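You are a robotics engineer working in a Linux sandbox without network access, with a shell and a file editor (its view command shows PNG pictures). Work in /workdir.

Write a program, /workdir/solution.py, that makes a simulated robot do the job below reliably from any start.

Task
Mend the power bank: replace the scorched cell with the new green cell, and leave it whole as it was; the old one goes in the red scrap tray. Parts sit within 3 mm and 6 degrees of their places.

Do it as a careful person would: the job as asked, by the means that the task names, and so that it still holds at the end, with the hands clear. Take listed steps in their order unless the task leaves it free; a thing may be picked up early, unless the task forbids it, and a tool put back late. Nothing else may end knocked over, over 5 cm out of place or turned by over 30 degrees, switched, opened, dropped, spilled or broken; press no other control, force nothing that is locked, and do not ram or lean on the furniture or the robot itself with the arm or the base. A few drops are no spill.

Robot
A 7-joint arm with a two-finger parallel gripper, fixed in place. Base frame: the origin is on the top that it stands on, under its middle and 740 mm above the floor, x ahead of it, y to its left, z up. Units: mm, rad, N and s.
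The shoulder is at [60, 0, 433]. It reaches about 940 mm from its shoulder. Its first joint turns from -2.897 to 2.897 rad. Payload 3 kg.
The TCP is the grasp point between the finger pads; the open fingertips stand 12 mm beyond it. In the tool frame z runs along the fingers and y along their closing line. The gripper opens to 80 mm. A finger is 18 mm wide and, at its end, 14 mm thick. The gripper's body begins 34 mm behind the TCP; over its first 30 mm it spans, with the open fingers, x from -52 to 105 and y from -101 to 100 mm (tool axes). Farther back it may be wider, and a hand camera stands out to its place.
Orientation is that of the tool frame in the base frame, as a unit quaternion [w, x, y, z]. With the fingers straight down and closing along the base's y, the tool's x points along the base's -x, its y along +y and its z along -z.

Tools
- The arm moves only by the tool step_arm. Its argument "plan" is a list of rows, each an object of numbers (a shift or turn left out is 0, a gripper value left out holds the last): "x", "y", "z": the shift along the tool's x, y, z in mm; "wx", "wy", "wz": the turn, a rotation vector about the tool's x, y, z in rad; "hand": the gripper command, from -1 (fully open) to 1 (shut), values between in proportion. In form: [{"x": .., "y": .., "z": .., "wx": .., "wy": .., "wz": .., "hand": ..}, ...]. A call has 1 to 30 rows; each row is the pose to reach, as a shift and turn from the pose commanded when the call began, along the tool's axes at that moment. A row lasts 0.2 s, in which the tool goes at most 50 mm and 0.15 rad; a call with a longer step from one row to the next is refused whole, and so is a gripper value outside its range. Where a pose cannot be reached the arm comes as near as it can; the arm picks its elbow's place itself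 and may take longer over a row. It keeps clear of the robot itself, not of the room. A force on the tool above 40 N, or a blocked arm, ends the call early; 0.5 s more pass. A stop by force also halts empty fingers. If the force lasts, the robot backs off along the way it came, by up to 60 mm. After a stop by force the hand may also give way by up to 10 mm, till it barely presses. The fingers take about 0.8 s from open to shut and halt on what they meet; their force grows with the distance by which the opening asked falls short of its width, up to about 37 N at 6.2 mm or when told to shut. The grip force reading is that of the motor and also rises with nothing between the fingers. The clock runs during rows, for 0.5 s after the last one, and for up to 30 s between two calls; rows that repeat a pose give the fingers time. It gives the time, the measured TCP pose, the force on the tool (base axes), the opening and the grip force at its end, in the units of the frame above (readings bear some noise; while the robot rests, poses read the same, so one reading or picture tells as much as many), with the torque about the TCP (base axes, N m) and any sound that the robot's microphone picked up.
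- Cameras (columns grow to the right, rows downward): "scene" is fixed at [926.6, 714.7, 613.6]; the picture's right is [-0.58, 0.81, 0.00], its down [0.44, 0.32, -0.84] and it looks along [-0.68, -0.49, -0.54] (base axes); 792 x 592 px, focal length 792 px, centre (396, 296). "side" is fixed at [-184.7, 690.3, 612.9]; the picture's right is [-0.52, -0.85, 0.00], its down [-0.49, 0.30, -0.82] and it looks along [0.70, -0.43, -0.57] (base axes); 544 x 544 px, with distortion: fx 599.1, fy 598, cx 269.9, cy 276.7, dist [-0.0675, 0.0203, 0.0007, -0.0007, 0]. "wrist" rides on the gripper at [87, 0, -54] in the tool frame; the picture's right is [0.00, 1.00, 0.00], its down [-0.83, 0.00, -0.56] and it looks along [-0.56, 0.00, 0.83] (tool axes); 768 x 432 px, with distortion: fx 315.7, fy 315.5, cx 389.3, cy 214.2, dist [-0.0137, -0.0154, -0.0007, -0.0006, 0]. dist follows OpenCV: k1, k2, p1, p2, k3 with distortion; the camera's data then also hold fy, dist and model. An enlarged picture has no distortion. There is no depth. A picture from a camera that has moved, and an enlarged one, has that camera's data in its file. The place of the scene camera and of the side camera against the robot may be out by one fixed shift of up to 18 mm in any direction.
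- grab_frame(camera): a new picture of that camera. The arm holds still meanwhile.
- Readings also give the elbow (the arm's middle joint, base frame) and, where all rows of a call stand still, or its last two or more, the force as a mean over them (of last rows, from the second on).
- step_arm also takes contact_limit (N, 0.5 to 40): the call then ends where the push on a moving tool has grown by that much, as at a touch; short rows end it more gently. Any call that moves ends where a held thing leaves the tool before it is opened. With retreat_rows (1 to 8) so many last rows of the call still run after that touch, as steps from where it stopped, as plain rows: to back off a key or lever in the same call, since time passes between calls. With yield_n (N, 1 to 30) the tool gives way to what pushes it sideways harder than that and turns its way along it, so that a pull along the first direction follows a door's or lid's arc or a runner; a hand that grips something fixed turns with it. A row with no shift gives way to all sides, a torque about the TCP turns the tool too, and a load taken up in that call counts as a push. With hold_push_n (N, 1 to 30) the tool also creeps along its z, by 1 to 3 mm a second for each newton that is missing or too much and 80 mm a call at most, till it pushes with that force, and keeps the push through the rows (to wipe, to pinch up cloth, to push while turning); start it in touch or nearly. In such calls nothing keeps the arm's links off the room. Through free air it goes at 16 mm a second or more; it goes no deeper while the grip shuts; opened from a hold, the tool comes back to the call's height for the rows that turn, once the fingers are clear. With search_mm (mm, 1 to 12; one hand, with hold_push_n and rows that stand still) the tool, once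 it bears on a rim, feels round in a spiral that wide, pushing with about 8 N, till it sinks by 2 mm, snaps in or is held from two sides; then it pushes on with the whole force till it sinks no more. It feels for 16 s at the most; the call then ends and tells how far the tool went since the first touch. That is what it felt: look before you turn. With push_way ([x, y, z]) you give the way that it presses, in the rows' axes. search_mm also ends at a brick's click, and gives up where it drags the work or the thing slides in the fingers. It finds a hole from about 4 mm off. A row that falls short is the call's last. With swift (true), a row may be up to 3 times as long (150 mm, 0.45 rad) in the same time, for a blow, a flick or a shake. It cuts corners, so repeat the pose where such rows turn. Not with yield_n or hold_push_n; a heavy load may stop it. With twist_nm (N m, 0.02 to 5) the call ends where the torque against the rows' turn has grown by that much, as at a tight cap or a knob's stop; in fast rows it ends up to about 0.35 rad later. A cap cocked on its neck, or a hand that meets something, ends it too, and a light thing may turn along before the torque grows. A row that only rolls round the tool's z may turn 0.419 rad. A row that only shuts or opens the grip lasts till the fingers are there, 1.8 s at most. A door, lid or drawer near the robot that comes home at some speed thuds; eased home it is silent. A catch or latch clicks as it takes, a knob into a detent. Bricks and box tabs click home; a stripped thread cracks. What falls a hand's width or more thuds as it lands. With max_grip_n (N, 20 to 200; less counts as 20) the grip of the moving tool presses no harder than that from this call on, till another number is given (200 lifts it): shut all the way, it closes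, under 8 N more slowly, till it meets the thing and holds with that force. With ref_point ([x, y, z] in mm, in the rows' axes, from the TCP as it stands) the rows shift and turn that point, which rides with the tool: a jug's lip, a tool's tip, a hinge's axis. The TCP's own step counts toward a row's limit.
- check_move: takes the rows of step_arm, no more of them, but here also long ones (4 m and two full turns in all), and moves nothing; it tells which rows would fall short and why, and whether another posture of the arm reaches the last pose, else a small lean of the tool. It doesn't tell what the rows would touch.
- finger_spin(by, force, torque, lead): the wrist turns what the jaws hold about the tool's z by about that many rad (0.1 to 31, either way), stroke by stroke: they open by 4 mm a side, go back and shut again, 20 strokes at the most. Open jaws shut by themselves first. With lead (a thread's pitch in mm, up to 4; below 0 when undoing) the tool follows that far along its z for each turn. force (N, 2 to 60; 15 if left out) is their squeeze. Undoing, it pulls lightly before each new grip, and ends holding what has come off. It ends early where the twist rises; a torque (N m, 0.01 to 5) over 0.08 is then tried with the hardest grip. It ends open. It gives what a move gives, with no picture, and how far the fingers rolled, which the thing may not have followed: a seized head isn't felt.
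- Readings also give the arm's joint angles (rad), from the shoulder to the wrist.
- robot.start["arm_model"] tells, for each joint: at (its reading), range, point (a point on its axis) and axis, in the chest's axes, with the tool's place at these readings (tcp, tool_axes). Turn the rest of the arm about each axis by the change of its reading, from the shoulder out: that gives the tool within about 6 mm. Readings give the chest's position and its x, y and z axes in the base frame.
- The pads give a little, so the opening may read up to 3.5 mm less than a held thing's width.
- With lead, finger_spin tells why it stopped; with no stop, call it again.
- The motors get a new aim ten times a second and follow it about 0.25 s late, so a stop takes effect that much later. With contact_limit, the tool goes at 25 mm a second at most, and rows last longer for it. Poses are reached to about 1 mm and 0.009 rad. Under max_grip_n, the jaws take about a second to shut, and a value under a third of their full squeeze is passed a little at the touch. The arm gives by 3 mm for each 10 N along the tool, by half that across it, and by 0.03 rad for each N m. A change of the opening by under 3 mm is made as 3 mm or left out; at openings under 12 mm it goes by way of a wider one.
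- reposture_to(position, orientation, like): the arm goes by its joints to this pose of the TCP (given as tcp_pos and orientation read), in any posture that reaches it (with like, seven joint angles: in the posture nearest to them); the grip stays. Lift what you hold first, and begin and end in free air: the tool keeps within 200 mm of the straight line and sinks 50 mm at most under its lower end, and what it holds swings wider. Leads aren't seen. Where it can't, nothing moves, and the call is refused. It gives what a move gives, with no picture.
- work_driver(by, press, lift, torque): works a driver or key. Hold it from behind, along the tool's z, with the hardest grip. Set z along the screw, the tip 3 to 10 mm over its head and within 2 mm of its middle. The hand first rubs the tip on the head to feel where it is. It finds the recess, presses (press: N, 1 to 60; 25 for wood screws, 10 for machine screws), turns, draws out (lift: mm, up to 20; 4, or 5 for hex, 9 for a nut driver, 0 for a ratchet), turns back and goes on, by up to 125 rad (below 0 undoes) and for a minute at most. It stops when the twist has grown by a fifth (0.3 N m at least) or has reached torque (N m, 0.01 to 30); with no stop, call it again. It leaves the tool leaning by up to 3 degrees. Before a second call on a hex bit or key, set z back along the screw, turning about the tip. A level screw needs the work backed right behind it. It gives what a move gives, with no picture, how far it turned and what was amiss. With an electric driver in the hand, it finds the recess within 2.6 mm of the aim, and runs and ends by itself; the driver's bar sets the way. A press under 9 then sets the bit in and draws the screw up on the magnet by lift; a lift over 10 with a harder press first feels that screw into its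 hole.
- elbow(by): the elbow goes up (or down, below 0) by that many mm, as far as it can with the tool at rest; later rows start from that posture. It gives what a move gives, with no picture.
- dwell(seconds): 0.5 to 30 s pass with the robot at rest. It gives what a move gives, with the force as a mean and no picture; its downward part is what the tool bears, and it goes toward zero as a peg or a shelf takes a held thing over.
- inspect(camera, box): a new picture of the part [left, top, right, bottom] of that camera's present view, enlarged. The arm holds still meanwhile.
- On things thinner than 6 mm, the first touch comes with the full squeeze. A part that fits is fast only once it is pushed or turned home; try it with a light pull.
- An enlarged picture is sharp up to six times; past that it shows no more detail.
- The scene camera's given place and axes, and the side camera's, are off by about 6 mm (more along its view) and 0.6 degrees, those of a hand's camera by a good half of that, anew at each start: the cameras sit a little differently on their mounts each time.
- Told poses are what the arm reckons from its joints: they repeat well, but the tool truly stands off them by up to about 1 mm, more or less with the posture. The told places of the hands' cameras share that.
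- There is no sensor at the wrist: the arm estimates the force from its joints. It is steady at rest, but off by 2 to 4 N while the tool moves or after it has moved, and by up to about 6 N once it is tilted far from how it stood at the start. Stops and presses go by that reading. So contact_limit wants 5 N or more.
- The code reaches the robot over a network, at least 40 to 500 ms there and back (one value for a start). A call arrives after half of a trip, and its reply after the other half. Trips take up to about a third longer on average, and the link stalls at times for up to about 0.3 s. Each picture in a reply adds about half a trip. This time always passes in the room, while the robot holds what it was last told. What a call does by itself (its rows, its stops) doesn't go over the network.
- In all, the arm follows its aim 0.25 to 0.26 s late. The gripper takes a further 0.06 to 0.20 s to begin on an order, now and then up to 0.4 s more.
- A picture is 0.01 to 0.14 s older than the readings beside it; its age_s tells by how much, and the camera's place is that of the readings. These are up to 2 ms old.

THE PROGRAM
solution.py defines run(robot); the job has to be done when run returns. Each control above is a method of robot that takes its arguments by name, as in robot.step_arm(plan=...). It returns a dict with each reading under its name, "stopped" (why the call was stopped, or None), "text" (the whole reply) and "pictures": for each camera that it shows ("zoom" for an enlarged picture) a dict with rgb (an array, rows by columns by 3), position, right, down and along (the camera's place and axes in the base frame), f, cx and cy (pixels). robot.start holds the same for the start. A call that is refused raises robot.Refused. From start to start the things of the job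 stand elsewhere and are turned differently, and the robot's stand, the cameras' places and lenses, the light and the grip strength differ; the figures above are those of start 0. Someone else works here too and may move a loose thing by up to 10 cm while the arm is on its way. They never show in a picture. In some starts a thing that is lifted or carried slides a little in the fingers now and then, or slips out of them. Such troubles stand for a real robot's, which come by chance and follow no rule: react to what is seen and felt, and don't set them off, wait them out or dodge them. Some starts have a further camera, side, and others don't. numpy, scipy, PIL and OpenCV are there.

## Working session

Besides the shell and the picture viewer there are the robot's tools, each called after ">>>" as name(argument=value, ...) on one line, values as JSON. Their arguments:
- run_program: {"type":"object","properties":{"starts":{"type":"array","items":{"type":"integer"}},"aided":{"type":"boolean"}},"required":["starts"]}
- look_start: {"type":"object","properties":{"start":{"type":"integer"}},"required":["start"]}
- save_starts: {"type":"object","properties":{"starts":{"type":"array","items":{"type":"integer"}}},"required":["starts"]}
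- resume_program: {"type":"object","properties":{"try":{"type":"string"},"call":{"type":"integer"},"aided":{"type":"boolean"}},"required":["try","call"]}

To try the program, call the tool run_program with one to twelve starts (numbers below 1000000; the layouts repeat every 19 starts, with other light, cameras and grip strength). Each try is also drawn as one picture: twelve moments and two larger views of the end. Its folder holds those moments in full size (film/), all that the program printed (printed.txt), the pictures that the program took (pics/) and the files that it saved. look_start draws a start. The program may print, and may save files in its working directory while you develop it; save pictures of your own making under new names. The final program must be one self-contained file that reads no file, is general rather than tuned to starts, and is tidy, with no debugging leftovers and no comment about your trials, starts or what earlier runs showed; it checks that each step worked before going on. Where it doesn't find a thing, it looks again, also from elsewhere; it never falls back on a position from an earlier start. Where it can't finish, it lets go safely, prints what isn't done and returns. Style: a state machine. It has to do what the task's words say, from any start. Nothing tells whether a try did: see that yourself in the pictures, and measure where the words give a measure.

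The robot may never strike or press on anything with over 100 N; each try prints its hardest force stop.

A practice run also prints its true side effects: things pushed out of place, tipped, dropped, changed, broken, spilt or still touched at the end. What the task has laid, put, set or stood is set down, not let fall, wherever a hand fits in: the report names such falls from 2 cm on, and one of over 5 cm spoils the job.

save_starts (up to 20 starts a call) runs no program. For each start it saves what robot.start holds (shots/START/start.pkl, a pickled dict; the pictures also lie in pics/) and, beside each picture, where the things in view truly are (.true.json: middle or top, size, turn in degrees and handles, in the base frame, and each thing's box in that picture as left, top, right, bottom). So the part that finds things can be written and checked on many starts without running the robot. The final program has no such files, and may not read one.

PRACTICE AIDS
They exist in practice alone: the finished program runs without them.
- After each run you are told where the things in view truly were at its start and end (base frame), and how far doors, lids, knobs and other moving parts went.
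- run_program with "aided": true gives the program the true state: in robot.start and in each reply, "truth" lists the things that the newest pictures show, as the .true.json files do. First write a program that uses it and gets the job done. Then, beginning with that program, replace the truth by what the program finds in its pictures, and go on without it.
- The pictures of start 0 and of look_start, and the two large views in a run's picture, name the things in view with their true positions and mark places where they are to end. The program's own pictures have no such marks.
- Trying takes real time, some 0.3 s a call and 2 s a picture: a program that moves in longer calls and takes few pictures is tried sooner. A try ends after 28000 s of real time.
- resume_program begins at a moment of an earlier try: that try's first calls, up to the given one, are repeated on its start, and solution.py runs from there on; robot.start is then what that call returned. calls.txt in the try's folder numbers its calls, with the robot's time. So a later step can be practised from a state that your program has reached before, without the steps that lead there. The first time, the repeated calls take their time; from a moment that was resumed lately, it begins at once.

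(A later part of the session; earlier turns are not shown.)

```bash
cd /workdir && cat src/a_core.py src/b_shapes.py
```

```text
"""Mend the power bank: swap its scorched cell for the new green one.

Lengths are in mm, angles in rad, forces in N. The bank frame has its origin
on the table under the middle of the lid, x away from the USB end and z up.
"""
import re
from collections import Counter, namedtuple
from contextlib import suppress

import cv2
import numpy as np
from scipy.spatial import ConvexHull
from scipy.spatial.transform import Rotation

UP = np.array([0.0, 0.0, 1.0])


# ---------------------------------------------------------------- rigid poses

class Pose:
    """A rigid transform. `a @ b` chains poses, `a @ points` moves points."""

    def __init__(self, p=(0, 0, 0), R=None):
        self.p = np.array(p, float)
        self.R = np.eye(3) if R is None else np.array(R, float)

    @classmethod
    def of(cls, six):
        """The pose of a shift followed by a rotation vector."""
        return cls(six[:3], cv2.Rodrigues(np.array(six[3:6], float))[0])

    def __matmul__(self, other):
        if isinstance(other, Pose):
            return Pose(self.R @ other.p + self.p, self.R @ other.R)
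        return np.asarray(other, float) @ self.R.T + self.p

    def __add__(self, shift):
        return Pose(self.p + shift, self.R)

    @property
    def inverse(self):
        return Pose(-self.R.T @ self.p, self.R.T)

    @property
    def six(self):
        return np.r_[self.p, Rotation.from_matrix(self.R).as_rotvec()]

    @property
    def yaw(self):
        return np.arctan2(self.R[1, 0], self.R[0, 0])

    @property
    def tilt(self):
        return np.arccos(np.clip(self.R[2, 2], -1, 1))

    def at_height(self, z):
        return Pose([self.p[0], self.p[1], z], self.R)


def turn(x=0.0, y=0.0, z=0.0):
    return Pose.of([0, 0, 0, x, y, z])


def flat(x, y, z, yaw=0.0):
    return Pose.of([x, y, z, 0, 0, yaw])


def wrap(angle, period=2 * np.pi):
    return (angle + period / 2) % period - period / 2


def unit(v):
    return v / np.linalg.norm(v, axis=-1, keepdims=True)


def span(a, b):
    """The level distance between two points."""
    return float(np.hypot(a[0] - b[0], a[1] - b[1]))


def box_points(low, high, spacing=10.0):
    axes = [np.linspace(a, b, int((b - a) / spacing) + 2) for a, b in zip(low, high)]
    return np.stack(np.meshgrid(*axes), -1).reshape(-1, 3)


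HAND_DOWN = turn(y=np.pi)       # fingers down, the hand camera looking along +x
HALF_TURN = turn(z=np.pi)


# --------------------------------------------------------------------- shapes

class Solid:
    """A convex piece of a thing, and the colour by which its outline shows.

    A `faint` one shows only against the thing's other pieces.
    """

    def __init__(self, points, colour=None, faint=False):
        self.points = np.array(points, float)
        self.colour = colour
        self.faint = faint
        self.faces = np.unique(ConvexHull(self.points).equations.round(4), axis=0)

    def hides(self, eye, points):
        """Which sight lines from the eye to the points pass through it."""
        start = self.faces[:, :3] @ eye + self.faces[:, 3] + 0.25
        slope = (points - eye) @ self.faces[:, :3].T
        with np.errstate(divide="ignore", invalid="ignore"):
            cross = -start / slope
        enter = np.where(slope < 0, cross, 0).max(1)
        leave = np.where(slope >= 0, cross, 1).min(1)
        return enter < np.minimum(leave, 1)


def ring(length, width, radius, z, steps=6):
    """Points round a level rectangle with rounded corners."""
    points = []
    for k, (sx, sy) in enumerate([(1, 1), (-1, 1), (-1, -1), (1, -1)]):
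        for a in (k + np.linspace(0, 1, steps)) * np.pi / 2:
            points.append([sx * (length / 2 - radius) + radius * np.cos(a),
                           sy * (width / 2 - radius) + radius * np.sin(a), z])
    return points


def block(length, width, bottom, top, radius, bevel=0.0):
    """Points of a block with rounded corners and a rounded upper edge."""
    points = ring(length, width, radius, bottom)
    for a in np.linspace(0, np.pi / 2, 5 if bevel else 1):
        inset = bevel * (1 - np.cos(a))
        points += ring(length - 2 * inset, width - 2 * inset, max(radius - inset, 0.05),
                       top - bevel * (1 - np.sin(a)))
    return points


def rod(x0, x1, radius):
    """Points of a cylinder along x."""
    return [[x, radius * np.cos(a), radius * np.sin(a)]
            for x in (x0, x1) for a in np.arange(32) * np.pi / 16]


def cell_shape(colour):
    return [Solid(rod(-21.5, 31.8, 9.15), colour),
            Solid(rod(-31.1, -21.5, 9.22) + rod(-32, -31.1, 8.35), "red"),
            Solid(rod(31.8, 32.6, 9.1), "not " + colour, faint=True)]


class Part:
    """A movable thing: its shape, and where it was last seen."""

    def __init__(self, name, shape, home=None):
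        self.name = name
        self.shape = shape
        self.home = home                # its place in the bank frame
        self.grip = None                # the one that is known to serve there
        self.width = 0.0                # between the fingers
        self.points = np.concatenate([solid.points for solid in shape])
        self.low, self.high = self.points.min(0), self.points.max(0)
        self.pose = None
        self.view = None                # the picture that the pose was taken from

    def resting(self, pose, level):
        """The pose shifted up or down till the part stands on the level."""
        return pose + UP * (level - (pose @ self.points)[:, 2].min())


# The lid and the strap have their origin in the middle of their top, a cell in
# its middle with the red plus end toward -x, the tray in the middle of its foot.
LID = [Solid(block(114, 59.1, -27.1, 0, 3.9, 2.2), "white")]
STRAP = [Solid(block(15.7, 47.7, -6, 0, 1.8, 0.5), "orange"),
         Solid(ring(10.4, 10.4, 5.2, -6, 9) + ring(10.4, 10.4, 5.2, -15.7, 9), "orange")]
TRAY = [Solid(ring(115.3, 70.5, 8.6, 24.3) + ring(112, 67, 5, 0), "red")]
SCRAP = [Solid(rod(-21.5, 32.6, 9.15), "not red")]     # a cell as it shows in the tray
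MAT = 6.0                               # top of the blue board, in the bank frame
LID_HOME = Pose([0, 0, 63.0])
STRAP_HOME = Pose([31.3, 0, 60.5])
SEATS = [Pose([16.0, side * 15.55, 44.4]) for side in (1, -1)]
VISE = [Solid(block(159.3, 89.5, MAT, 20.5, 5.6), "not blue"), Solid(block(146, 40, 21, 35, 1))]
CLOSED_BANK = VISE + [Solid(LID_HOME @ LID[0].points, "white"), Solid(block(115, 60, 21, 35.5, 3))]
OPEN_BANK = VISE + [Solid(block(116, 61, 21, 42, 3)),
                    Solid(Pose([16, 0, 0]) @ block(68, 55, 42, 55, 1))]
```

```bash
cd /workdir && cat src/c_vision.py
```

```text
# --------------------------------------------------------------------- vision

MAT_COLOUR = np.array([69.0, 92.0, 122.0])      # in neutral light


class Eye:
    """What has been learnt about a camera: its misplacement and colour cast."""

    def __init__(self):
        self.error = Pose()
        self.gain = np.ones(3)


class Picture:
    """One picture, taken as that of a pinhole camera."""

    def __init__(self, data, eye, screens=()):
        self.eye = eye
        self.screens = screens      # solids in the way, each with its pose
        self.raw = cv2.GaussianBlur(data["rgb"].astype(np.float32), (0, 0), 0.8)
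        self.size = np.array(self.raw.shape[1::-1])
        self.focal = float(data["f"])
        self.centre = np.array([data["cx"], data["cy"]], float)
        u, _, vt = np.linalg.svd(np.c_[data["right"], data["down"], data["along"]])
        self.told = Pose(data["position"], u @ vt)
        self.develop()

    def develop(self):
        gain = self.eye.gain.astype(np.float32)
        self.rgb = np.minimum(self.raw * gain, 255 * gain.min())
        self.maps = {}

    def balance(self):
        """Learn the camera's colour cast, taking the bluest patches for the board."""
        patches = cv2.resize(self.raw, None, fx=1 / 8, fy=1 / 8, interpolation=cv2.INTER_AREA)
        blueness = (patches[..., 2] - patches[..., 0]) / (patches.sum(2) + 40)
        mat = np.median(patches[blueness >= np.percentile(blueness, 92)], 0)
        self.eye.gain = MAT_COLOUR / np.maximum(mat, 10)
        self.develop()
        return self

    @property
    def camera(self):
        return self.told @ self.eye.error

    def project(self, points, camera=None):
        local = (camera or self.camera).inverse @ points
        return self.centre + self.focal * local[..., :2] / np.maximum(local[..., 2:], 1)

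    def on_level(self, pixels, z):
        """Where the sight lines of the pixels meet the level z."""
        xy = (np.asarray(pixels, float) - self.centre) / self.focal
        rays = np.concatenate([xy, np.ones_like(xy[..., :1])], -1) @ self.camera.R.T
        return self.camera.p + rays * (z - self.camera.p[2]) / np.minimum(rays[..., 2:], -1e-3)

    def colour(self, name):
        """A map that is near 1 on the named colour and near 0 off it."""
        if name.startswith("not "):
            return 1 - self.colour(name[4:])
        if name not in self.maps:
            total = self.rgb.sum(2) + 40
            r, g, b = (self.rgb[..., k] / total for k in range(3))
            self.maps[name] = np.clip(COLOURS[name](r, g, b, total), 0, 1).astype(np.float32)
        return self.maps[name]

    def sample(self, image, pixels):
        pixels = np.atleast_2d(pixels).astype(np.float32)
        grid = pixels if pixels.ndim == 3 else pixels[None]
        values = cv2.remap(image, grid[..., 0], grid[..., 1], cv2.INTER_LINEAR,
                           borderMode=cv2.BORDER_REPLICATE)
        return values if pixels.ndim == 3 else values[0]

    def shows(self, points, own=()):
        """Which points are in the picture, and not behind the hand or its load."""
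        pixels = self.project(points)
        seen = ((pixels >= 2) & (pixels < self.size - 3)).all(-1)
        for solid, pose in self.screens:
            if solid not in own:
                back = pose.inverse
                seen &= ~solid.hides(back @ self.camera.p, back @ points)
        return seen


COLOURS = {
    "blue": lambda r, g, b, total: (b - r) / 0.2,
    "green": lambda r, g, b, total: (g - np.maximum(r, b)) / 0.16,
    "red": lambda r, g, b, total: (r - g - np.maximum(g - b, 0)) / 0.25,
    "orange": lambda r, g, b, total: np.minimum(r - g, 1.5 * (g - b)) / 0.2,
    "brown": lambda r, g, b, total: np.minimum(r - b, 3 * (g - b)) / 0.2,
    "white": lambda r, g, b, total: np.log(total / 150) / 1.7 * np.clip(
        1.3 - 6 * np.maximum(np.abs(r - b), np.abs(g - (r + b) / 2)), 0, 1),
}


def outline(picture, shape, pose, spacing=1.5):
    """Visible points of a shape's outline: (solid, own points, pixel normals)."""
    eye = pose.inverse @ picture.camera.p
    for solid in shape:
        if solid.colour is None:
            continue
        pixels = picture.project(pose @ solid.points).astype(np.float32)
        order = cv2.convexHull(pixels, returnPoints=False)[:, 0]
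        order = np.r_[order, order[0]]
        corners = solid.points[order]
        along = np.r_[0, np.cumsum(np.linalg.norm(np.diff(corners, axis=0), axis=1) + 1e-6)]
        marks = np.arange(spacing / 2, along[-1], spacing)
        points = np.stack([np.interp(marks, along, corners[:, k]) for k in range(3)], 1)
        sides = np.diff(pixels[order], axis=0)[np.searchsorted(along, marks) - 1]
        normals = unit(sides[:, ::-1] * [1, -1] + 1e-9)
        seen = picture.shows(pose @ points, shape)
        others = [other for other in shape if other is not solid]
        for other in others:
            seen &= ~other.hides(eye, points)
        if solid.faint:
            seen &= np.any([other.hides(eye, 2 * points - eye) for other in others], 0)
        if seen.any():
            yield solid, points[seen], normals[seen]


Edges = namedtuple("Edges", "picture points pixels normals scale found")
Fit = namedtuple("Fit", "pose support")


def find_edges(picture, shape, pose, reach):
    """Look across the outline, `reach` to each side, for where the colour ends."""
    for solid, points, normals in outline(picture, shape, pose):
        world = pose @ points
        scale = picture.focal / (picture.camera.inverse @ world)[:, 2]
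        rows = np.arange(len(points))

        def across(image, middles, steps):
            return picture.sample(image, middles[:, None] + steps[:, None] * normals[:, None])

        count = np.ceil(reach * scale.mean()) + 1
        steps = np.arange(-count - 2, count + 3)
        values = across(picture.colour(solid.colour), picture.project(world), steps)
        drop = (values[:, :-4] + values[:, 1:-3] - values[:, 3:-1] - values[:, 4:]) / 2
        best = np.argmax(drop * (1 - 0.5 * (steps[2:-2] / count) ** 2), 1)
        found = drop[rows, best] > 0.1
        pixels = picture.project(world) + steps[best + 2, None] * normals

        # A colour map spreads into dark surroundings; the plain picture doesn't.
        rgb = across(picture.rgb, pixels, np.arange(-4.0, 5.0))
        profile = np.einsum("nsc,nc->ns", rgb, rgb[:, :2].sum(1) - rgb[:, -2:].sum(1))
        slope = profile[:, :-2] - profile[:, 2:]
        best = 1 + np.argmax(slope[:, 1:-1], 1)
        a, b, c = (slope[rows, best + k] for k in (-1, 0, 1))
        shift = best - 3 + np.clip((a - c) / np.minimum(2 * (a - 2 * b + c), -1e-6), -1, 1)
        pixels += shift[:, None] * normals
        found &= ((pixels > 2) & (pixels < picture.size - 3)).all(1)
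        yield Edges(picture, points, pixels, normals, scale, found)


def edge_errors(edges, pose):
    """How far each edge that was found lies off the outline."""
    return np.concatenate([np.zeros(0)] + [
        (((e.picture.project(pose @ e.points) - e.pixels) * e.normals).sum(1) / e.scale)[e.found]
        for e in edges])


def fit_shape(pictures, shape, guess, freedom, reach=6.0):
    """Fit a shape's outline to pictures.

    `freedom` tells how far the pose may be off the guess along and about its
    own axes; six more numbers do the same for the camera's error, which is then
    fitted along with it. The support is the share of the outline that is borne
    out, in the picture where that is least.
    """
    free = np.flatnonzero(freedom)
    spread = np.array(freedom, float)[free]
    eye = pictures[0].eye
    error = eye.error

    def moved(v):
        change = np.zeros(12)
        change[free] = v * spread
        eye.error = error @ Pose.of(change[6:])
        return guess @ Pose.of(change[:6])

    v = np.zeros(len(free))
    for width in reach * np.array([1, 1, 0.6, 0.35, 0.2, 0, 0]):
        width = max(width, 1.0)
        edges = [e for p in pictures for e in find_edges(p, shape, moved(v), width)]
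        for _ in range(3):
            errors = edge_errors(edges, moved(v))
            slopes = np.stack([edge_errors(edges, moved(v + 1e-3 * d)) - errors
                               for d in np.eye(len(v))], 1) / 1e-3
            weights = 1 / (errors ** 2 + (width / 4) ** 2) / (1 + (errors / width * 2) ** 4) / 4
            v -= np.linalg.solve(slopes.T @ (slopes * weights[:, None]) + np.eye(len(v)),
                                 slopes.T @ (errors * weights) + v)
    return Fit(moved(v), min(support(p, shape, moved(v)) for p in pictures))


def support(picture, shape, pose):
    """The share of the outline along which the picture has the right edge."""
    edges = list(find_edges(picture, shape, pose, 1.5))
    total = sum(len(e.points) for e in edges)
    if total < 20:
        return 0.0
    slack = 0.45 + 1 / edges[0].scale.mean()
    return float((np.abs(edge_errors(edges, pose)) < slack).sum() / total)


class Plan:
    """A picture redrawn as seen from straight above, for things at one level."""

    def __init__(self, picture, frame, half_size, level, pitch):
        self.picture, self.frame, self.level, self.pitch = picture, frame, level, pitch
        self.corner = -np.array(half_size, float)
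        xs, ys = np.meshgrid(*(np.arange(-half, half, pitch) for half in half_size))
        self.points = frame.at_height(level) @ np.dstack([xs, ys, 0 * xs])
        self.pixels = picture.project(self.points)
        self.valid = ((self.pixels >= 0) & (self.pixels <= picture.size - 1)).all(2)
        self.valid &= (picture.camera.inverse @ self.points)[..., 2] > 20

    def colour(self, name):
        return self.picture.sample(self.picture.colour(name), self.pixels) * self.valid

    def stamp(self, points, radius):
        """The footprint of level points, as a mask round the origin."""
        mask = np.zeros((2 * radius + 1, 2 * radius + 1), np.uint8)
        hull = cv2.convexHull(np.round((points[:, :2] / self.pitch + radius) * 8).astype(np.int32))
        return cv2.fillConvexPoly(mask, hull, 1, shift=3).astype(np.float32)

    def spot(self, shape, allowed=True, count=3):
        """Likely level poses of a shape as (score, pose), the best first."""
        solids = [solid for solid in shape if solid.colour and not solid.faint]
        rim = max(2, int(round(8 / self.pitch)))
        extent = max(np.hypot(*solid.points[:, :2].T).max() for solid in solids)
        radius = int(extent / self.pitch) + rim + 1
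        maps = {solid.colour: self.colour(solid.colour) for solid in solids}
        disc = cv2.getStructuringElement(cv2.MORPH_ELLIPSE, (2 * rim + 1, 2 * rim + 1))
        yaws = np.arange(0, np.pi * len(maps), np.pi / 18)
        scores = []
        for yaw in yaws:
            score = 0
            for name, image in maps.items():
                body = np.max([self.stamp(turn(z=yaw) @ solid.points, radius)
                               for solid in solids if solid.colour == name], 0)
                border = cv2.dilate(body, disc) - body
                weight = 1 if name == solids[0].colour else 0.25
                score += weight * cv2.filter2D(image, -1, body / body.sum() - border / border.sum(),
                                               borderType=cv2.BORDER_CONSTANT)
            scores.append(score)
        best, which = np.max(scores, 0) * allowed, np.argmax(scores, 0)
        found = []
        for _ in range(count):
            peak = np.unravel_index(np.argmax(best), best.shape)
            if best[peak] < 0.25:
                break
            pose = flat(*self.points[peak], self.frame.yaw + yaws[which[peak]])
            found.append((float(best[peak]), pose))
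            best[np.linalg.norm(self.points - self.points[peak], axis=2) < 0.45 * extent] = 0
        return found


def spot_closed_bank(picture):
    """Rough poses of white lids that have the blue board all round them."""
    plan = Plan(picture, flat(300, 0, 0), (650, 850), LID_HOME.p[2] - 8, 4.0)
    blue = (plan.colour("blue") > 0.4).astype(np.float32)
    surround = np.zeros((71, 71), np.float32)
    cv2.circle(surround, (35, 35), 29, 1.0, 10)
    allowed = cv2.filter2D(blue, -1, surround / surround.sum()) > 0.45
    return [pose.at_height(LID_HOME.p[2]) for _, pose in plan.spot(LID, allowed)]


def face_lid(picture, pose):
    """The lid's pose turned so that its print lies toward +x, or None if unclear."""
    ink = []
    for way in (Pose(), HALF_TURN):
        patch = (pose @ way) @ box_points((13, -14, 0), (30, 14, 0), 0.7)
        grey = picture.sample(picture.raw, picture.project(patch)).sum(1)
        ink.append(1 - np.percentile(grey, 6) / np.percentile(grey, 50))
    if max(ink) < 0.03 + 1.5 * min(ink):
        return None
    return pose if ink[0] > ink[1] else pose @ HALF_TURN
```

```bash
cd /workdir && cat src/d_arm.py src/e_bench.py
```

```text
# ------------------------------------------------------------------------ arm

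SHOULDER = np.array([60.0, 0.0])
FINGERTIP = 12.0                        # beyond the TCP
WIDE_OPEN = 80.0


class Setback(Exception):
    """A step went wrong; the program looks again and tries anew."""


def heading(pose):
    """The level direction in which the hand camera looks."""
    return np.arctan2(-pose.R[1, 0], -pose.R[0, 0])


def polar(pose):
    """Distance and bearing from the shoulder, and the last joint's rough turn."""
    x, y = pose.p[:2] - SHOULDER
    bearing = np.arctan2(y, x)
    return np.array([np.hypot(x, y), bearing, wrap(heading(pose) - bearing - np.pi / 4)])


def leg(start, end, stride, swing):
    """Poses from start to end, round the shoulder and within the wrist's range."""
    a, b = polar(start), polar(end)
    spin = (b - a)[1:].sum()
    tilt = (Pose(R=start.R).inverse @ turn(z=-spin) @ Pose(R=end.R)).six[3:]
    length = np.linalg.norm([b[0] - a[0], (b[1] - a[1]) * max(a[0], b[0]), end.p[2] - start.p[2]])
    count = int(np.ceil(max(length / stride, (abs(spin) + np.linalg.norm(tilt)) / swing, 1)))
    poses = []
    for t in np.arange(1, count + 1) / count:
        radius, bearing, _ = a + t * (b - a)
        xy = SHOULDER + radius * np.array([np.cos(bearing), np.sin(bearing)])
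        R = turn(z=t * spin).R @ start.R @ turn(*(t * tilt)).R
        poses.append(Pose([*xy, start.p[2] + t * (end.p[2] - start.p[2])], R))
    return poses


def finger_points(opening, side):
    """Points on one finger, in the tool frame."""
    return np.array([[x * min(9, 17 - z), side * (opening / 2 + t * (14 + 0.4 * max(-z, 0))), z]
                     for z in (FINGERTIP, 8, 3, -3, -10, -18, -26, -34)
                     for x in (-1, 0, 1) for t in (0, 0.5, 1)])


HAND_BODY = np.array(
    [[x, y, -34] for x in np.linspace(-52, 105, 9) for y in np.linspace(-102, 102, 11)]
    + [[x, y, z] for x in (-52, 25, 105) for y in (-102, 0, 102) for z in (-70, -105)]
    + [[80 * np.cos(a), 80 * np.sin(a), z] for a in np.arange(8) * np.pi / 4 for z in (-170, -260)])


class Arm:
    """Moves the arm to absolute poses, and takes the hand camera's pictures."""

    def __init__(self, robot):
        self.robot = robot
        self.reading = robot.start
        self.aim = self.pose            # the commanded pose, which rows start from
        self.opening = float(robot.start["grip_width"])
        self.eye = Eye()
        self.lens = Picture(robot.start["pictures"]["wrist"], self.eye)
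        self.mount = self.pose.inverse @ self.lens.told
        self.offset = np.zeros(3)       # the true grasp point, in the tool frame
        self.load = None                # the part in the fingers
        self.hold = None                # its pose in the tool frame
        self.snapped = False            # whether a catch was last heard to close

    @property
    def pose(self):
        quaternion = np.roll(self.reading["orientation"], -1)
        return Pose(self.reading["tcp_pos"], Rotation.from_quat(quaternion).as_matrix())

    @property
    def width(self):
        return float(self.reading["grip_width"])

    def rows(self, poses):
        """The plan for the poses. Its turns run on smoothly past a half turn."""
        back, last, plan = self.aim.inverse, np.zeros(3), []
        for pose in poses:
            six = (back @ pose).six
            if np.linalg.norm(six[3:] - last) > np.pi:
                six[3:] -= 2 * np.pi * unit(six[3:])
            last = six[3:]
            plan.append(dict(zip(("x", "y", "z", "wx", "wy", "wz"), map(float, six))))
        return plan

    def send(self, plan, **options):
        self.reading = self.robot.step_arm(plan=plan, **options)
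        for line in self.reading["text"].splitlines():
            if line.startswith("heard"):
                for sound in re.findall(r"snap|pop", line):
                    self.snapped = sound == "snap"

    def step(self, poses, **options):
        """Run one call of rows. Tells whether it ended at a touch."""
        self.send(self.rows(poses), **options)
        stopped, pose = self.reading["stopped"], self.pose
        miss = (poses[-1].inverse @ pose).six
        if stopped or "out of reach" in self.reading["text"]:
            self.aim = pose
        elif np.linalg.norm(miss[:3]) > 1.5 or np.linalg.norm(miss[3:]) > 0.015:
            self.aim = poses[-1] if options else pose
        else:
            self.aim = poses[-1] @ Pose.of(0.3 * miss)
        if self.load and abs(self.width - self.load.width) > 6:
            part, self.load = self.load, None
            part.pose, part.view = pose @ self.hold, None
            raise Setback(f"the {part.name} has left the fingers")
        if stopped and "contact_limit" not in options:
            raise Setback(f"the arm was stopped: {stopped}")
        if "out of reach" in self.reading["text"] and np.linalg.norm(miss[:3]) > 3:
            raise Setback("a pose is out of reach")
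        return bool(stopped)

    def follow(self, *waypoints):
        """Go through free air, more gently with a load."""
        stride, swing = (25, 0.1) if self.load else (42, 0.14)
        poses = [self.aim]
        for waypoint in waypoints:
            poses += leg(poses[-1], waypoint, stride, swing) + [waypoint]
        for first in range(1, len(poses), 21):
            self.step(poses[first:first + 21])

    def can_follow(self, waypoints):
        poses = [self.aim]
        for waypoint in waypoints:
            poses += leg(poses[-1], waypoint, 150, 0.6)
        try:
            reply = self.robot.check_move(plan=self.rows(poses[1:]))
        except self.robot.Refused:
            return False
        return "short" not in reply["text"]

    def feel(self, shift, force, stride=1.5):
        """Move straight by the shift till a touch. Tells whether there was one."""
        count = int(min(np.ceil(np.linalg.norm(shift) / stride), 30))
        poses = [self.aim + np.multiply(shift, k / count) for k in range(1, count + 1)]
        return self.step(poses, contact_limit=force)

    def settle(self, goal, tolerance):
        """Go to a nearby pose, and correct what the readings show to be off."""
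        self.follow(goal)
        for _ in range(6):
            miss = goal.p - self.pose.p
            if (np.abs(miss @ goal.R) <= tolerance).all():
                return
            self.step([self.aim + miss * 0.5])

    def jaws(self, opening):
        if abs(opening - self.opening) > 0.1:
            self.send([{"hand": float(1 - 2 * opening / WIDE_OPEN)}])
            self.opening = opening

    def release(self, opening):
        part, self.load = self.load, None
        part.pose, part.view = self.pose @ self.hold, None
        self.jaws(opening)

    def look(self, points=None):
        """A picture of the hand camera, enlarged round the points if given."""
        size = self.lens.size
        low, high = np.zeros(2), size
        if points is not None:
            pixels = self.lens.project(points, self.pose @ self.mount @ self.eye.error)
            low, high = np.clip(pixels.min(0), 0, size), np.clip(pixels.max(0), 0, size)
        half = size * np.clip(((high - low + 12) / size).max(), 1 / 5, 1) / 2
        middle = np.clip((low + high) / 2, half, size - half)
        box = [int(round(edge)) for edge in (*(middle - half), *(middle + half))]
        data = self.robot.inspect(camera="wrist", box=box)["pictures"]["zoom"]
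        hand = self.pose @ Pose(self.offset)
        screens = [(Solid(finger_points(self.width + 1, side)), hand) for side in (1, -1)]
        if self.load:
            screens += [(solid, self.pose @ self.hold) for solid in self.load.shape]
        return Picture(data, self.eye, screens)

    def vantage(self, target, distance, yaw, pitch):
        """The tool pose from which the hand camera looks straight at the target."""
        tool = turn(z=yaw) @ HAND_DOWN @ turn(y=pitch)
        camera = tool @ self.mount
        return tool + (target - distance * camera.R[:, 2] - camera.p)


# ------------------------------------------------------------------ the bench

Box = namedtuple("Box", "frame low high")
Grip = namedtuple("Grip", "pose width opening")

BOARD = Box(Pose(), (-260, -165, -500), (260, 135, MAT))
FIXTURES = (
    [Box(Pose([x, y, 0]), (-4, -14, 0), (4, 14, 15)) for x in (-192, -148.5) for y in (9.5, -46.5, -102.5)]
    + [Box(Pose([165.5, y, 0]), (-6, -6, 0), (6, 6, 18)) for y in (-96, -63)])
LEAFLET_ZONE = Box(Pose([0, -172, 0]) @ turn(x=0.58), (-340, -300, -50), (340, 0, 350))
VISE_BOXES = [Box(Pose(), (-80, -45, 0), (80, 45, 20)), Box(Pose(), (-73, -18, 0), (73, 18, 34)),
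              Box(Pose(), (-57, -30, 0), (57, 30, 48)), Box(Pose(), (-21, -25, 0), (53, 25, 54))]
TRAY_WALLS = [Box(Pose(), (x0, y0, 0), (x1, y1, 26)) for x0, x1, y0, y1 in
              [(-58, -53, -35, 35), (53, 58, -35, 35), (-58, 58, -35, -31), (-58, 58, 31, 35)]]
TRAY_FLOOR = 4.0
TRAVEL_FLOOR = 40.0                     # above whatever may lie on the board
BLIND_FLOOR = 300.0                     # above whatever may stand on the table


def placed(boxes, pose):
    return [box._replace(frame=pose @ box.frame) for box in boxes]


def clearance(points, boxes):
    """The least distance of each set of points from the boxes, negative inside one."""
    least = np.full(points.shape[:-2], np.inf)
    columns = points.reshape(-1, 3).T
    for box in boxes:
        low, high = np.array([box.low, box.high], float)[..., None]
        local = box.frame.R.T @ (columns - box.frame.p[:, None])
        outside = np.abs(local - (low + high) / 2) - (high - low) / 2
        distance = np.sqrt((np.maximum(outside, 0) ** 2).sum(0)) + np.minimum(outside.max(0), 0)
        least = np.minimum(least, distance.reshape(points.shape[:-1]).min(-1))
    return least


def both_fingers(opening):
    return np.r_[finger_points(opening, 1), finger_points(opening, -1)]


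def rolled_up(pose, up=UP):
    """The pose turned about its own x till its z is nearest to `up`."""
    y = unit(np.cross(up, pose.R[:, 0]))
    return Pose(pose.p, np.c_[pose.R[:, 0], y, np.cross(pose.R[:, 0], y)])


def either_way(pose, width, opening):
    """A grip from above at the pose, with the camera toward either end."""
    return [Grip(pose @ HAND_DOWN @ way, width, opening) for way in (Pose(), HALF_TURN)]


# Grips of each part, the best first.
LID_GRIPS = [grip for opening in (74, 65) for x in (0, 18, -18, 38, -38)
             for grip in either_way(Pose([x, 0, -10]), 58.6, opening)]
STRAP_GRIPS = (either_way(Pose([0, 0, 3.6]), 47.0, 60) + either_way(Pose([0, 0, 3.6]), 47.0, 53)
               + [grip for y in (0, 13, -13) for grip in either_way(flat(0, y, 4.5, np.pi / 2), 14.5, 25)])

# A finger is thicker than the gap between the cells, so in the bank a cell is
# held with the hand leaning outward and the tips just past the cell's middle.
CELL_RADIUS = 9.2
CELL_WIDTH = 17.0
BAY_LEAN = np.radians(22)
BAY_OPENING = 22.5
BAY_DEPTH = 2.7
BAY_GRIP_X = -4.0                       # between the clips and the strap's post


def lean(seat):
    return turn(x=-np.sign(seat.p[1]) * BAY_LEAN)


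def bay_grips(seat):
    return either_way(lean(seat) @ Pose([BAY_GRIP_X, 0, FINGERTIP - BAY_DEPTH]), CELL_WIDTH, BAY_OPENING)


# A lying cell that leaves no room for the first kind is shifted with the second.
CELL_GRIPS = [grip
              for roll, opening in [(0, 32), (0, 25), (0.12, 25), (-0.12, 25), (0.21, 24), (-0.21, 24)]
              for x in (BAY_GRIP_X, 0, -9)
              for grip in either_way(turn(x=roll) @ Pose([x, 0, FINGERTIP - 5 + 12 * abs(roll)]),
                                     CELL_WIDTH, opening)]
SHIFTING_GRIPS = [grip
                  for pitch in (0, 0.35, -0.35)
                  for x, yaw, width in [(x, 0, CELL_WIDTH) for x in (0, 11, -11, 20, -20)]
                  + [(0, np.pi / 2, 64.0)]
                  for grip in either_way(flat(x, 0, 0, yaw) @ turn(y=pitch) @ Pose([0, 0, FINGERTIP - 4]),
                                         width, width + 10)]


class Bench:
    """Where things are, and which ways and places are free."""

    def __init__(self, arm):
        self.arm = arm
        self.board = None
        self.bank = None
        self.lid = Part("lid", LID, LID_HOME)
        self.strap = Part("strap", STRAP, STRAP_HOME)
        self.old = Part("scorched cell", cell_shape("brown"))
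        self.new = Part("new cell", cell_shape("green"))
        self.tray = Part("scrap tray", TRAY)
        self.blocked = []               # places where something unknown was met

    def is_cell(self, part):
        return part in (self.old, self.new)

    def obstacles(self, skip=None):
        """Boxes round all that is known, but for the part to skip and the load."""
        if self.board is None:
            return []
        boxes = placed(FIXTURES + [LEAFLET_ZONE], self.board) + placed(VISE_BOXES, self.bank)
        for part in (self.lid, self.strap, self.old, self.new, self.tray):
            if part.pose is not None and part not in (skip, self.arm.load):
                own = TRAY_WALLS if part is self.tray else [Box(Pose(), part.low, part.high)]
                boxes += placed(own, part.pose)
        return boxes

    def over_bank(self, part):
        """Whether any of the part lies on the vise."""
        outline = (self.bank.inverse @ part.pose) @ box_points(part.low, part.high)
        return clearance(outline * [1, 1, 0], VISE_BOXES[:1]) < 2

    def is_home(self, part, slack=4.0):
        """Whether the part is so near its place in the bank, and the right way round."""
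        ends = np.array([[part.low[0], 0, 0], [part.high[0], 0, 0]])
        return np.linalg.norm(part.pose @ ends - (self.bank @ part.home) @ ends, axis=1).max() < slack

    def hand_points(self):
        points = [HAND_BODY, both_fingers(self.arm.width)]
        if self.arm.load:
            points.append(self.arm.hold @ box_points(self.arm.load.low, self.arm.load.high))
        return np.concatenate(points)

    def room_for_hand(self, tool, opening, boxes):
        """The least gap round the fingers and the hand at this tool pose."""
        fingers = tool @ both_fingers(opening)
        ground = min(clearance(fingers, placed([BOARD], self.board)),
                     fingers[:, 2].min() - self.board.p[2])
        return min(clearance(fingers, boxes), clearance(tool @ HAND_BODY, boxes), ground + 2)

    def route(self, goal, *then):
        """The lowest free way to the goal from which the arm can go on, or None."""
        if abs(polar(goal)[2]) > np.radians(155):
            return None
        start, hand, boxes = self.arm.aim, self.hand_points(), self.obstacles()
        floor, checks = BLIND_FLOOR if self.board is None else TRAVEL_FLOOR, 0
        for height in np.arange(min(start.p[2], goal.p[2]), 420, 8):
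            a = start.at_height(max(start.p[2], height))
            for b in [goal, goal.at_height(height)] if height > goal.p[2] else [goal]:
                swept = np.concatenate([pose @ hand for pose in [a] + leg(a, b, 15, 0.15)])
                if swept[:, 2].min() < floor or clearance(swept, boxes) < 7:
                    continue
                way = ([a] if height > start.p[2] else []) + ([goal] if b is goal else [b, goal])
                if self.arm.can_follow(way + list(then)):
                    return way
                checks += 1
                if checks > 1:
                    return None
        return None

    def view(self, target, distance, yaw=None, pitch=0.5):
        """Bring the hand camera over the target, as near to the wish as it can be."""
        yaw = heading(self.arm.aim) if yaw is None else yaw
        hand, boxes, options = self.hand_points(), self.obstacles(), []
        for swing in np.arange(-5, 7) * np.pi / 6:
            for nod in (0, -0.25, 0.25, -0.5):
                for farther in (0, 50):
                    pose = self.arm.vantage(target, distance + farther, yaw + swing, pitch + nod)
                    radius, _, twist = polar(pose @ Pose([0, 0, -210]))
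                    strain = 3 * max(abs(twist) - 2.1, 0) + max(290 - radius, radius - 700, 0) / 25
                    options.append((abs(swing) + 4 * abs(nod) + farther / 40 + strain, pose))
        for _, pose in sorted(options, key=lambda option: option[0])[:30]:
            points = pose @ hand
            if points[:, 2].min() > TRAVEL_FLOOR and clearance(points, boxes) > 15:
                way = self.route(pose)
                if way:
                    return self.arm.follow(*way)
        raise Setback("there is no place to look from")

    def free_places(self, part):
        """Poses in which the held part can be set down and taken up again, the best first."""
        boxes = self.obstacles() + self.blocked
        if part is not self.new and self.new.pose is not None:
            boxes.append(Box(self.new.pose, (-50, -35, -9), (50, 35, 9)))
        grips = [Grip(self.arm.hold.inverse, part.width, min(part.width + 14, WIDE_OPEN))]
        grips += [part.grip] if part.grip else []
        outline = box_points(part.low, part.high, 12)
        bodies = [(outline, 1)] + [(grip.pose @ both_fingers(grip.opening), 1) for grip in grips]
        bodies += [(grip.pose @ HAND_BODY, 3) for grip in grips]
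        options = []
        for yaw in np.arange(-3, 5) * np.pi / 4:
            spots = np.array([[x, y, MAT - part.low[2]]
                              for x in range(-240, 241, 12) for y in range(-120, 121, 12)])
            corners = spots[:, None] + turn(z=yaw) @ box_points(part.low, part.high, 200)
            inside = (corners > np.add(BOARD.low, 8)) & (corners < np.add(BOARD.high, -8))
            gaps = np.where(inside[..., :2].all((1, 2)), 22.0, 0.0)
            for points, weight in bodies:
                spots, gaps = spots[gaps > 5], gaps[gaps > 5]
                there = self.board @ (spots[:, None] + turn(z=yaw) @ points)
                gaps = np.minimum(gaps, weight * clearance(there, boxes))
            for spot, gap in zip(spots[gaps > 5], gaps[gaps > 5]):
                pose = self.board @ flat(*spot, yaw)
                if all(radius > 270 and abs(twist) < 2.6
                       for radius, _, twist in (polar(pose @ grip.pose) for grip in grips)):
                    far = span(pose.p, self.bank.p) + 0.3 * span(pose.p, self.arm.aim.p)
                    near_edge = max(-30 - spot[1], spot[1] - 70, 0)
                    options.append((far + 2 * near_edge + 40 * abs(yaw) - 7 * gap, pose))
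        return [pose for _, pose in sorted(options, key=lambda option: option[0])]
```

```bash
cd /workdir && sed -n 1,330p src/f_job.py
```

```text
# ------------------------------------------------------------- handling parts

HOVER = 45.0                            # the last look is from this far back
CARRY_HEIGHT = TRAVEL_FLOOR - MAT + 3
LOOSE = [8, 8, 4, 0.05, 0.1, 0.2]       # how unsure a spotted pose is
IN_HAND = [4, 1, 4, 0.03, 0.2, 0.03]    # how a part may shift in the fingers


class Handling(Bench):
    """Finding, taking and setting down parts."""

    def __init__(self, arm):
        super().__init__(arm)
        self.misses = Counter()         # of each grip

    def freedom(self, part, spread):
        return np.multiply(spread, [1, 1, 1, not self.is_cell(part), 1, 1])

    def surroundings(self, part, pose, margin):
        return pose @ box_points(part.low - [margin, margin, 0], part.high + [margin, margin, 0], 200)

    def candidates(self, picture, part, frame, half_size, pitch):
        """Fits of the part to one picture taken from above, the best first."""
        height = self.board.p[2] + MAT - part.low[2]
        plan = Plan(picture, frame, half_size, height + (part is self.tray) * 20, pitch)
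        local = self.board.inverse @ plan.points
        allowed = (local[..., 1] > -185) & (local[..., 1] < 240) & (np.abs(local[..., 0]) < 380)
        fits = [fit_shape([picture], part.shape, guess.at_height(height), self.freedom(part, LOOSE), 8)
                for _, guess in plan.spot(part.shape, allowed)]
        return sorted((fit for fit in fits if self.may_be(part, fit.pose)), key=lambda fit: -fit.support)

    def may_be(self, part, pose):
        """Rules out the sound cell of the bank, which looks like the new one."""
        if part is not self.new:
            return True
        return all(np.linalg.norm((self.bank @ seat).p - pose.p) > 12
                   for seat in SEATS if seat is not self.new.home)

    def study(self, part, guess):
        """Look closely at where the part should be. Tells whether it is there."""
        for _ in range(2):
            self.view(guess.p, 130 + part.high[0] + 30 * bool(self.arm.load))
            picture = self.arm.look(self.surroundings(part, guess, 30))
            fits = [fit_shape([picture], part.shape, guess, self.freedom(part, LOOSE))]
            if fits[0].support < 0.75 or not self.may_be(part, fits[0].pose):
                fits += self.candidates(self.arm.look(), part, flat(*guess.p), (130, 130), 1.0)
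            fits = [fit for fit in fits if fit.support > 0.5 and self.may_be(part, fit.pose)]
            if not fits:
                return False
            best = max(fits, key=lambda fit: fit.support).pose
            if not self.is_cell(part) and best.R[:, 0] @ guess.R[:, 0] < 0:
                best = best @ HALF_TURN
            if span(best.p, guess.p) < 20:
                part.pose = (part is self.lid and face_lid(picture, best)) or best
                part.view = picture
                return True
            guess = best
        return False

    def overviews(self):
        """Pictures of the whole board from one place after another."""
        for x, y, yaw in [(-120, 0, np.pi / 2), (120, 0, np.pi / 2), (-220, 40, 0),
                          (220, 40, np.pi), (0, 60, -np.pi / 2)]:
            self.view(self.board @ [x, y, MAT], 330, self.board.yaw + yaw)
            yield self.arm.look()

    def find(self, part):
        """Find the part where it was, or else anywhere on and round the board."""
        if part.pose is not None and self.study(part, part.pose):
            return
        for picture in self.overviews():
            for fit in self.candidates(picture, part, self.board, (380, 240), 2.0):
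                if fit.support > 0.3 and self.study(part, fit.pose):
                    return
        raise Setback(f"the {part.name} is not to be found")

    def confirm(self, part):
        """Check from where the hand is that the part has stayed, and refine its pose."""
        picture = self.arm.look(self.surroundings(part, part.pose, 12))
        level = self.levelled(part)
        if level:
            fit = fit_shape([picture], part.shape, level, [3, 3, 0, 0, 0, 0.1], 4)
        else:
            fit = fit_shape([picture] + [part.view] * (part.view is not None), part.shape, part.pose,
                            self.freedom(part, [3, 3, 3, 0.1, 0.1, 0.1]), 4)
        if fit.support < 0.45:
            part.view = None
            raise Setback(f"the {part.name} is not where it was expected")
        part.pose, part.view = fit.pose, picture

    def levelled(self, part):
        """The part's pose made exact, if it lies flat on the board or in its place."""
        pose = rolled_up(part.pose) if self.is_cell(part) else part.pose
        heights = [MAT - part.low[2]] + ([part.home.p[2]] if part.home else [])
        for z in self.bank.p[2] + np.array(heights):
            if abs(pose.p[2] - z) < 2.5 and pose.tilt < 0.05:
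                return flat(*pose.p[:2], z, pose.yaw)
        return None

    def sight_bank(self):
        """The pose of the open bank, as it looks from where the hand is."""
        fit = fit_shape([self.arm.look(self.bank @ VISE[0].points)], OPEN_BANK, self.bank,
                        [1, 1, 0, 0, 0, 0.015], 4)
        if fit.support < 0.55 or span(fit.pose.p, self.bank.p) > 2.5:
            self.find_bank()
            raise Setback("the vise was not where it was expected")
        return fit.pose

    def find_bank(self):
        """Find the vise anew, and with it what lies on it."""
        for distance, swing in [(260, 0), (360, np.pi / 2), (360, -np.pi / 2)]:
            self.view(self.bank.p, distance, heading(self.arm.aim) + swing)
            picture = self.arm.look()
            plan = Plan(picture, self.bank, (220, 220), self.bank.p[2] + 20, 2.0)
            near = np.linalg.norm(plan.points - self.bank.p, axis=2) < 115
            for guess in [self.bank] + [pose for _, pose in plan.spot(VISE, near)]:
                yaw = self.bank.yaw + wrap(guess.yaw - self.bank.yaw, np.pi)
                fit = fit_shape([picture], OPEN_BANK, flat(*guess.p[:2], self.bank.p[2], yaw),
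                                [8, 8, 0, 0, 0, 0.2], 10)
                if fit.support > 0.75:
                    for part in (self.lid, self.strap, self.old, self.new):
                        if part.pose is not None and self.over_bank(part):
                            part.pose = fit.pose @ self.bank.inverse @ part.pose
                    self.bank = fit.pose
                    return

    def measure_hold(self):
        """See how the part sits in the fingers."""
        arm, part = self.arm, self.arm.load
        guess = arm.pose @ arm.hold
        picture = arm.look(self.surroundings(part, guess, 5))
        lengthwise = abs(arm.hold.R[0, 0]) > 0.5
        spread = self.freedom(part, IN_HAND if lengthwise else [1, 4, 4, 0, 0.03, 0.03])
        fit = fit_shape([picture], part.shape, guess, spread, 4)
        for pitch in (0, 0.25, -0.25):
            if fit.support < 0.7:
                other = fit_shape([picture], part.shape, arm.pose @ turn(y=pitch) @ arm.hold, spread, 10)
                fit = max(fit, other, key=lambda fit: fit.support)
        if fit.support < 0.4:
            raise Setback(f"the {part.name} can't be made out in the fingers")
        arm.hold = arm.pose.inverse @ fit.pose
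        if self.is_cell(part):
            arm.hold = rolled_up(arm.hold, -UP)

    def grasp_pose(self, part, grip):
        pose = rolled_up(part.pose) if self.is_cell(part) else part.pose
        return pose @ grip.pose @ Pose(-self.arm.offset)

    def approach(self, part, grips):
        """Go to just above the part, for the first grip that is free and in reach."""
        boxes = [] if self.over_bank(part) else self.obstacles(part)
        for gap in (4, 1):
            for grip in sorted(grips, key=lambda grip: self.misses[part, grip] // 2):
                grasp = self.grasp_pose(part, grip)
                hover = grasp @ Pose([0, 0, -HOVER])
                if min(self.room_for_hand(pose @ Pose(self.arm.offset), grip.opening, boxes)
                       for pose in [hover] + leg(hover, grasp, 8, 1)) < gap:
                    continue
                way = self.route(hover, grasp)
                if way:
                    self.arm.follow(*way)
                    return grip
        raise Setback(f"there is no way to grip the {part.name}")

    def grasp(self, part, grip):
        """From above the part: go down round it and shut the fingers."""
        arm, grasp = self.arm, self.grasp_pose(part, grip)
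        self.misses[part, grip] += 1
        part.view = None
        arm.jaws(grip.opening)
        back = grasp @ Pose([0, 0, (grip.pose.inverse @ part.points)[:, 2].min() - FINGERTIP - 4])
        arm.follow(back)
        arm.feel(grasp.p - back.p, 7, 3)
        if np.linalg.norm(arm.pose.p - grasp.p) > 2.5:
            raise Setback(f"the fingers met something on the way to the {part.name}")
        arm.settle(grasp, (1.5, 0.6, 0.5))
        arm.jaws(0)
        if abs(arm.width - grip.width) > 3:
            arm.jaws(grip.opening)
            raise Setback(f"the fingers missed the {part.name}")
        self.misses[part, grip] -= 1
        part.width = arm.width
        arm.load, arm.hold = part, Pose(arm.offset) @ grip.pose.inverse
        arm.snapped = False
        arm.follow(arm.pose)

    def lift(self, height):
        """Draw the held part straight up, out of its catch if it has one."""
        self.arm.step([self.arm.aim + UP * z for z in np.arange(1, 9) * 1.5])
        self.arm.follow(self.arm.aim + UP * (height - 12))
        self.measure_hold()

    def take(self, part, grips):
        """Pick up a part that has just been found, if possible as it is to go back."""
        if part.grip:
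            grips = sorted(grips, key=lambda grip: grip.pose.R[0, 0] * part.grip.pose.R[0, 0] < 0.98)
        grip = self.approach(part, grips)
        self.confirm(part)
        self.grasp(part, grip)
        self.lift(CARRY_HEIGHT)

    def carry(self, pose, height):
        """Bring the held part to so high over the pose. Tells whether there is a way."""
        tool = pose @ self.arm.hold.inverse
        way = self.route(tool + UP * height, tool)
        if way:
            self.arm.follow(*way)
            self.measure_hold()
        return bool(way)

    def set_down(self, pose, opening):
        """From above the pose: lower the held part till it bears, and let go."""
        arm, part = self.arm, self.arm.load
        tool = pose @ arm.hold.inverse
        arm.follow(tool.at_height(arm.aim.p[2]))
        if not arm.feel(UP * (tool.p[2] + 6 - arm.aim.p[2]), 7, 5):
            arm.feel(-UP * 14, 5)
        if arm.pose.p[2] > tool.p[2] + 7:
            self.blocked.append(Box(pose, part.low, part.high))
            arm.follow(tool + UP * (CARRY_HEIGHT + 15))
            raise Setback(f"something is in the way of the {part.name}")
        self.let_go(opening)

    def let_go(self, opening):
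        arm = self.arm
        arm.step([arm.pose + UP * 0.3])
        arm.release(opening)
        arm.follow(arm.aim @ Pose([0, 0, -HOVER]))

    def park(self):
        """Set the held part down on a free place of the board."""
        part, tried = self.arm.load, []
        for pose in self.free_places(part):
            if all(span(pose.p, other.p) > 35 or pose.yaw != other.yaw for other in tried):
                if self.carry(pose, CARRY_HEIGHT):
                    return self.set_down(pose, min(part.width + 14, WIDE_OPEN))
                tried.append(pose)
                if len(tried) > 25:
                    break
        raise Setback(f"there is no place for the {part.name}")

    def press_home(self, part):
        """Press on the middle of the part with the shut fingertips."""
        arm = self.arm
        top = rolled_up(part.pose) @ Pose([0, 0, part.high[2] + FINGERTIP])
        self.approach(part, self.handy(either_way(part.pose.inverse @ top, 0, 0)))
        arm.jaws(0)
        arm.feel(-UP * (HOVER - 6), 7, 5)
        arm.feel(-UP * 22, 10 if self.is_cell(part) else 28, 1.0)
        arm.follow(arm.aim + UP * HOVER)
        part.view = None

    def handy(self, grips):
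        """Grips on a part in the bank, sorted by how little they twist the wrist."""
        return sorted(grips, key=lambda grip: abs(polar(self.bank @ grip.pose)[2]))


# -------------------------------------------------------------------- the job

CALIBRATION_VIEWS = [                   # wrist turn, pitch, sidestep, distance
    (-1.7, 0.5, 80, 190), (-0.9, 0.0, -80, 170), (0.0, 0.5, -100, 170), (0.0, -0.1, 90, 170),
    (1.0, 0.3, 0, 150), (1.8, 0.0, 60, 170), (1.8, 0.55, -70, 200)]
LID_CLEAR = 33.0                        # so high over its place a part is clear of the bank
STRAP_CLEAR = 19.0
NUDGES = [(0, 0), (0, 0.6), (0, -0.6), (0, 1.2), (0, -1.2), (1, 0.3), (-1, -0.3), (1, -0.6), (-1, 0.6)]


class Job(Handling):
    """The state machine. Each state does one step and names the next one."""

    STEPS = {
        "survey": "finding the power bank",
        "calibrate": "measuring the power bank",
        "take_stock": "finding the new cell and the scrap tray",
        "remove_lid": "taking off the lid",
        "read_bay": "telling which cell is scorched",
        "remove_strap": "taking off the strap",
        "scrap_old_cell": "putting the scorched cell in the scrap tray",
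        "insert_new_cell": "putting in the new cell",
        "fit_strap": "putting the strap back",
        "fit_lid": "putting the lid back",
        "final_check": "checking the result",
    }
    TRIES = 10

    def __init__(self, robot):
        super().__init__(Arm(robot))
        self.robot = robot

    def run(self):
        state, tries = "survey", Counter()
        while state != "done" and tries[state] < self.TRIES:
            tries[state] += 1
            try:
                state = getattr(self, state)()
            except (Setback, self.robot.Refused) as trouble:
                print(f"While {self.STEPS[state]}: {trouble}.")
                self.back_off()
        self.withdraw()
        if state == "done":
            print("The power bank is mended and the scorched cell is in the scrap tray.")
        else:
            names = list(self.STEPS)
            print("Not done:", "; ".join(self.STEPS[name] for name in names[names.index(state):]))

    def back_off(self):
        """After a setback: rise clear of everything, keeping what is held."""
        arm = self.arm
        lowest = (arm.pose @ self.hand_points())[:, 2].min()
        if lowest < 70:
            with suppress(Setback, self.robot.Refused):
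                arm.follow(arm.pose @ Pose([0, 0, -min(70 - lowest, 25)]) + UP * max(45 - lowest, 0))

    def withdraw(self):
        """Set down whatever is still held, and take the hand away."""
        arm = self.arm
        for _ in range(3):
            with suppress(Setback, self.robot.Refused):
                if arm.load:
                    self.park()
                break
            self.back_off()
        with suppress(Setback, self.robot.Refused):
            if arm.load:
                arm.feel(-UP * arm.pose.p[2], 7, 5)
                self.let_go(min(arm.width + 10, WIDE_OPEN))
            arm.follow(arm.aim.at_height(max(arm.aim.p[2], 220)))
```

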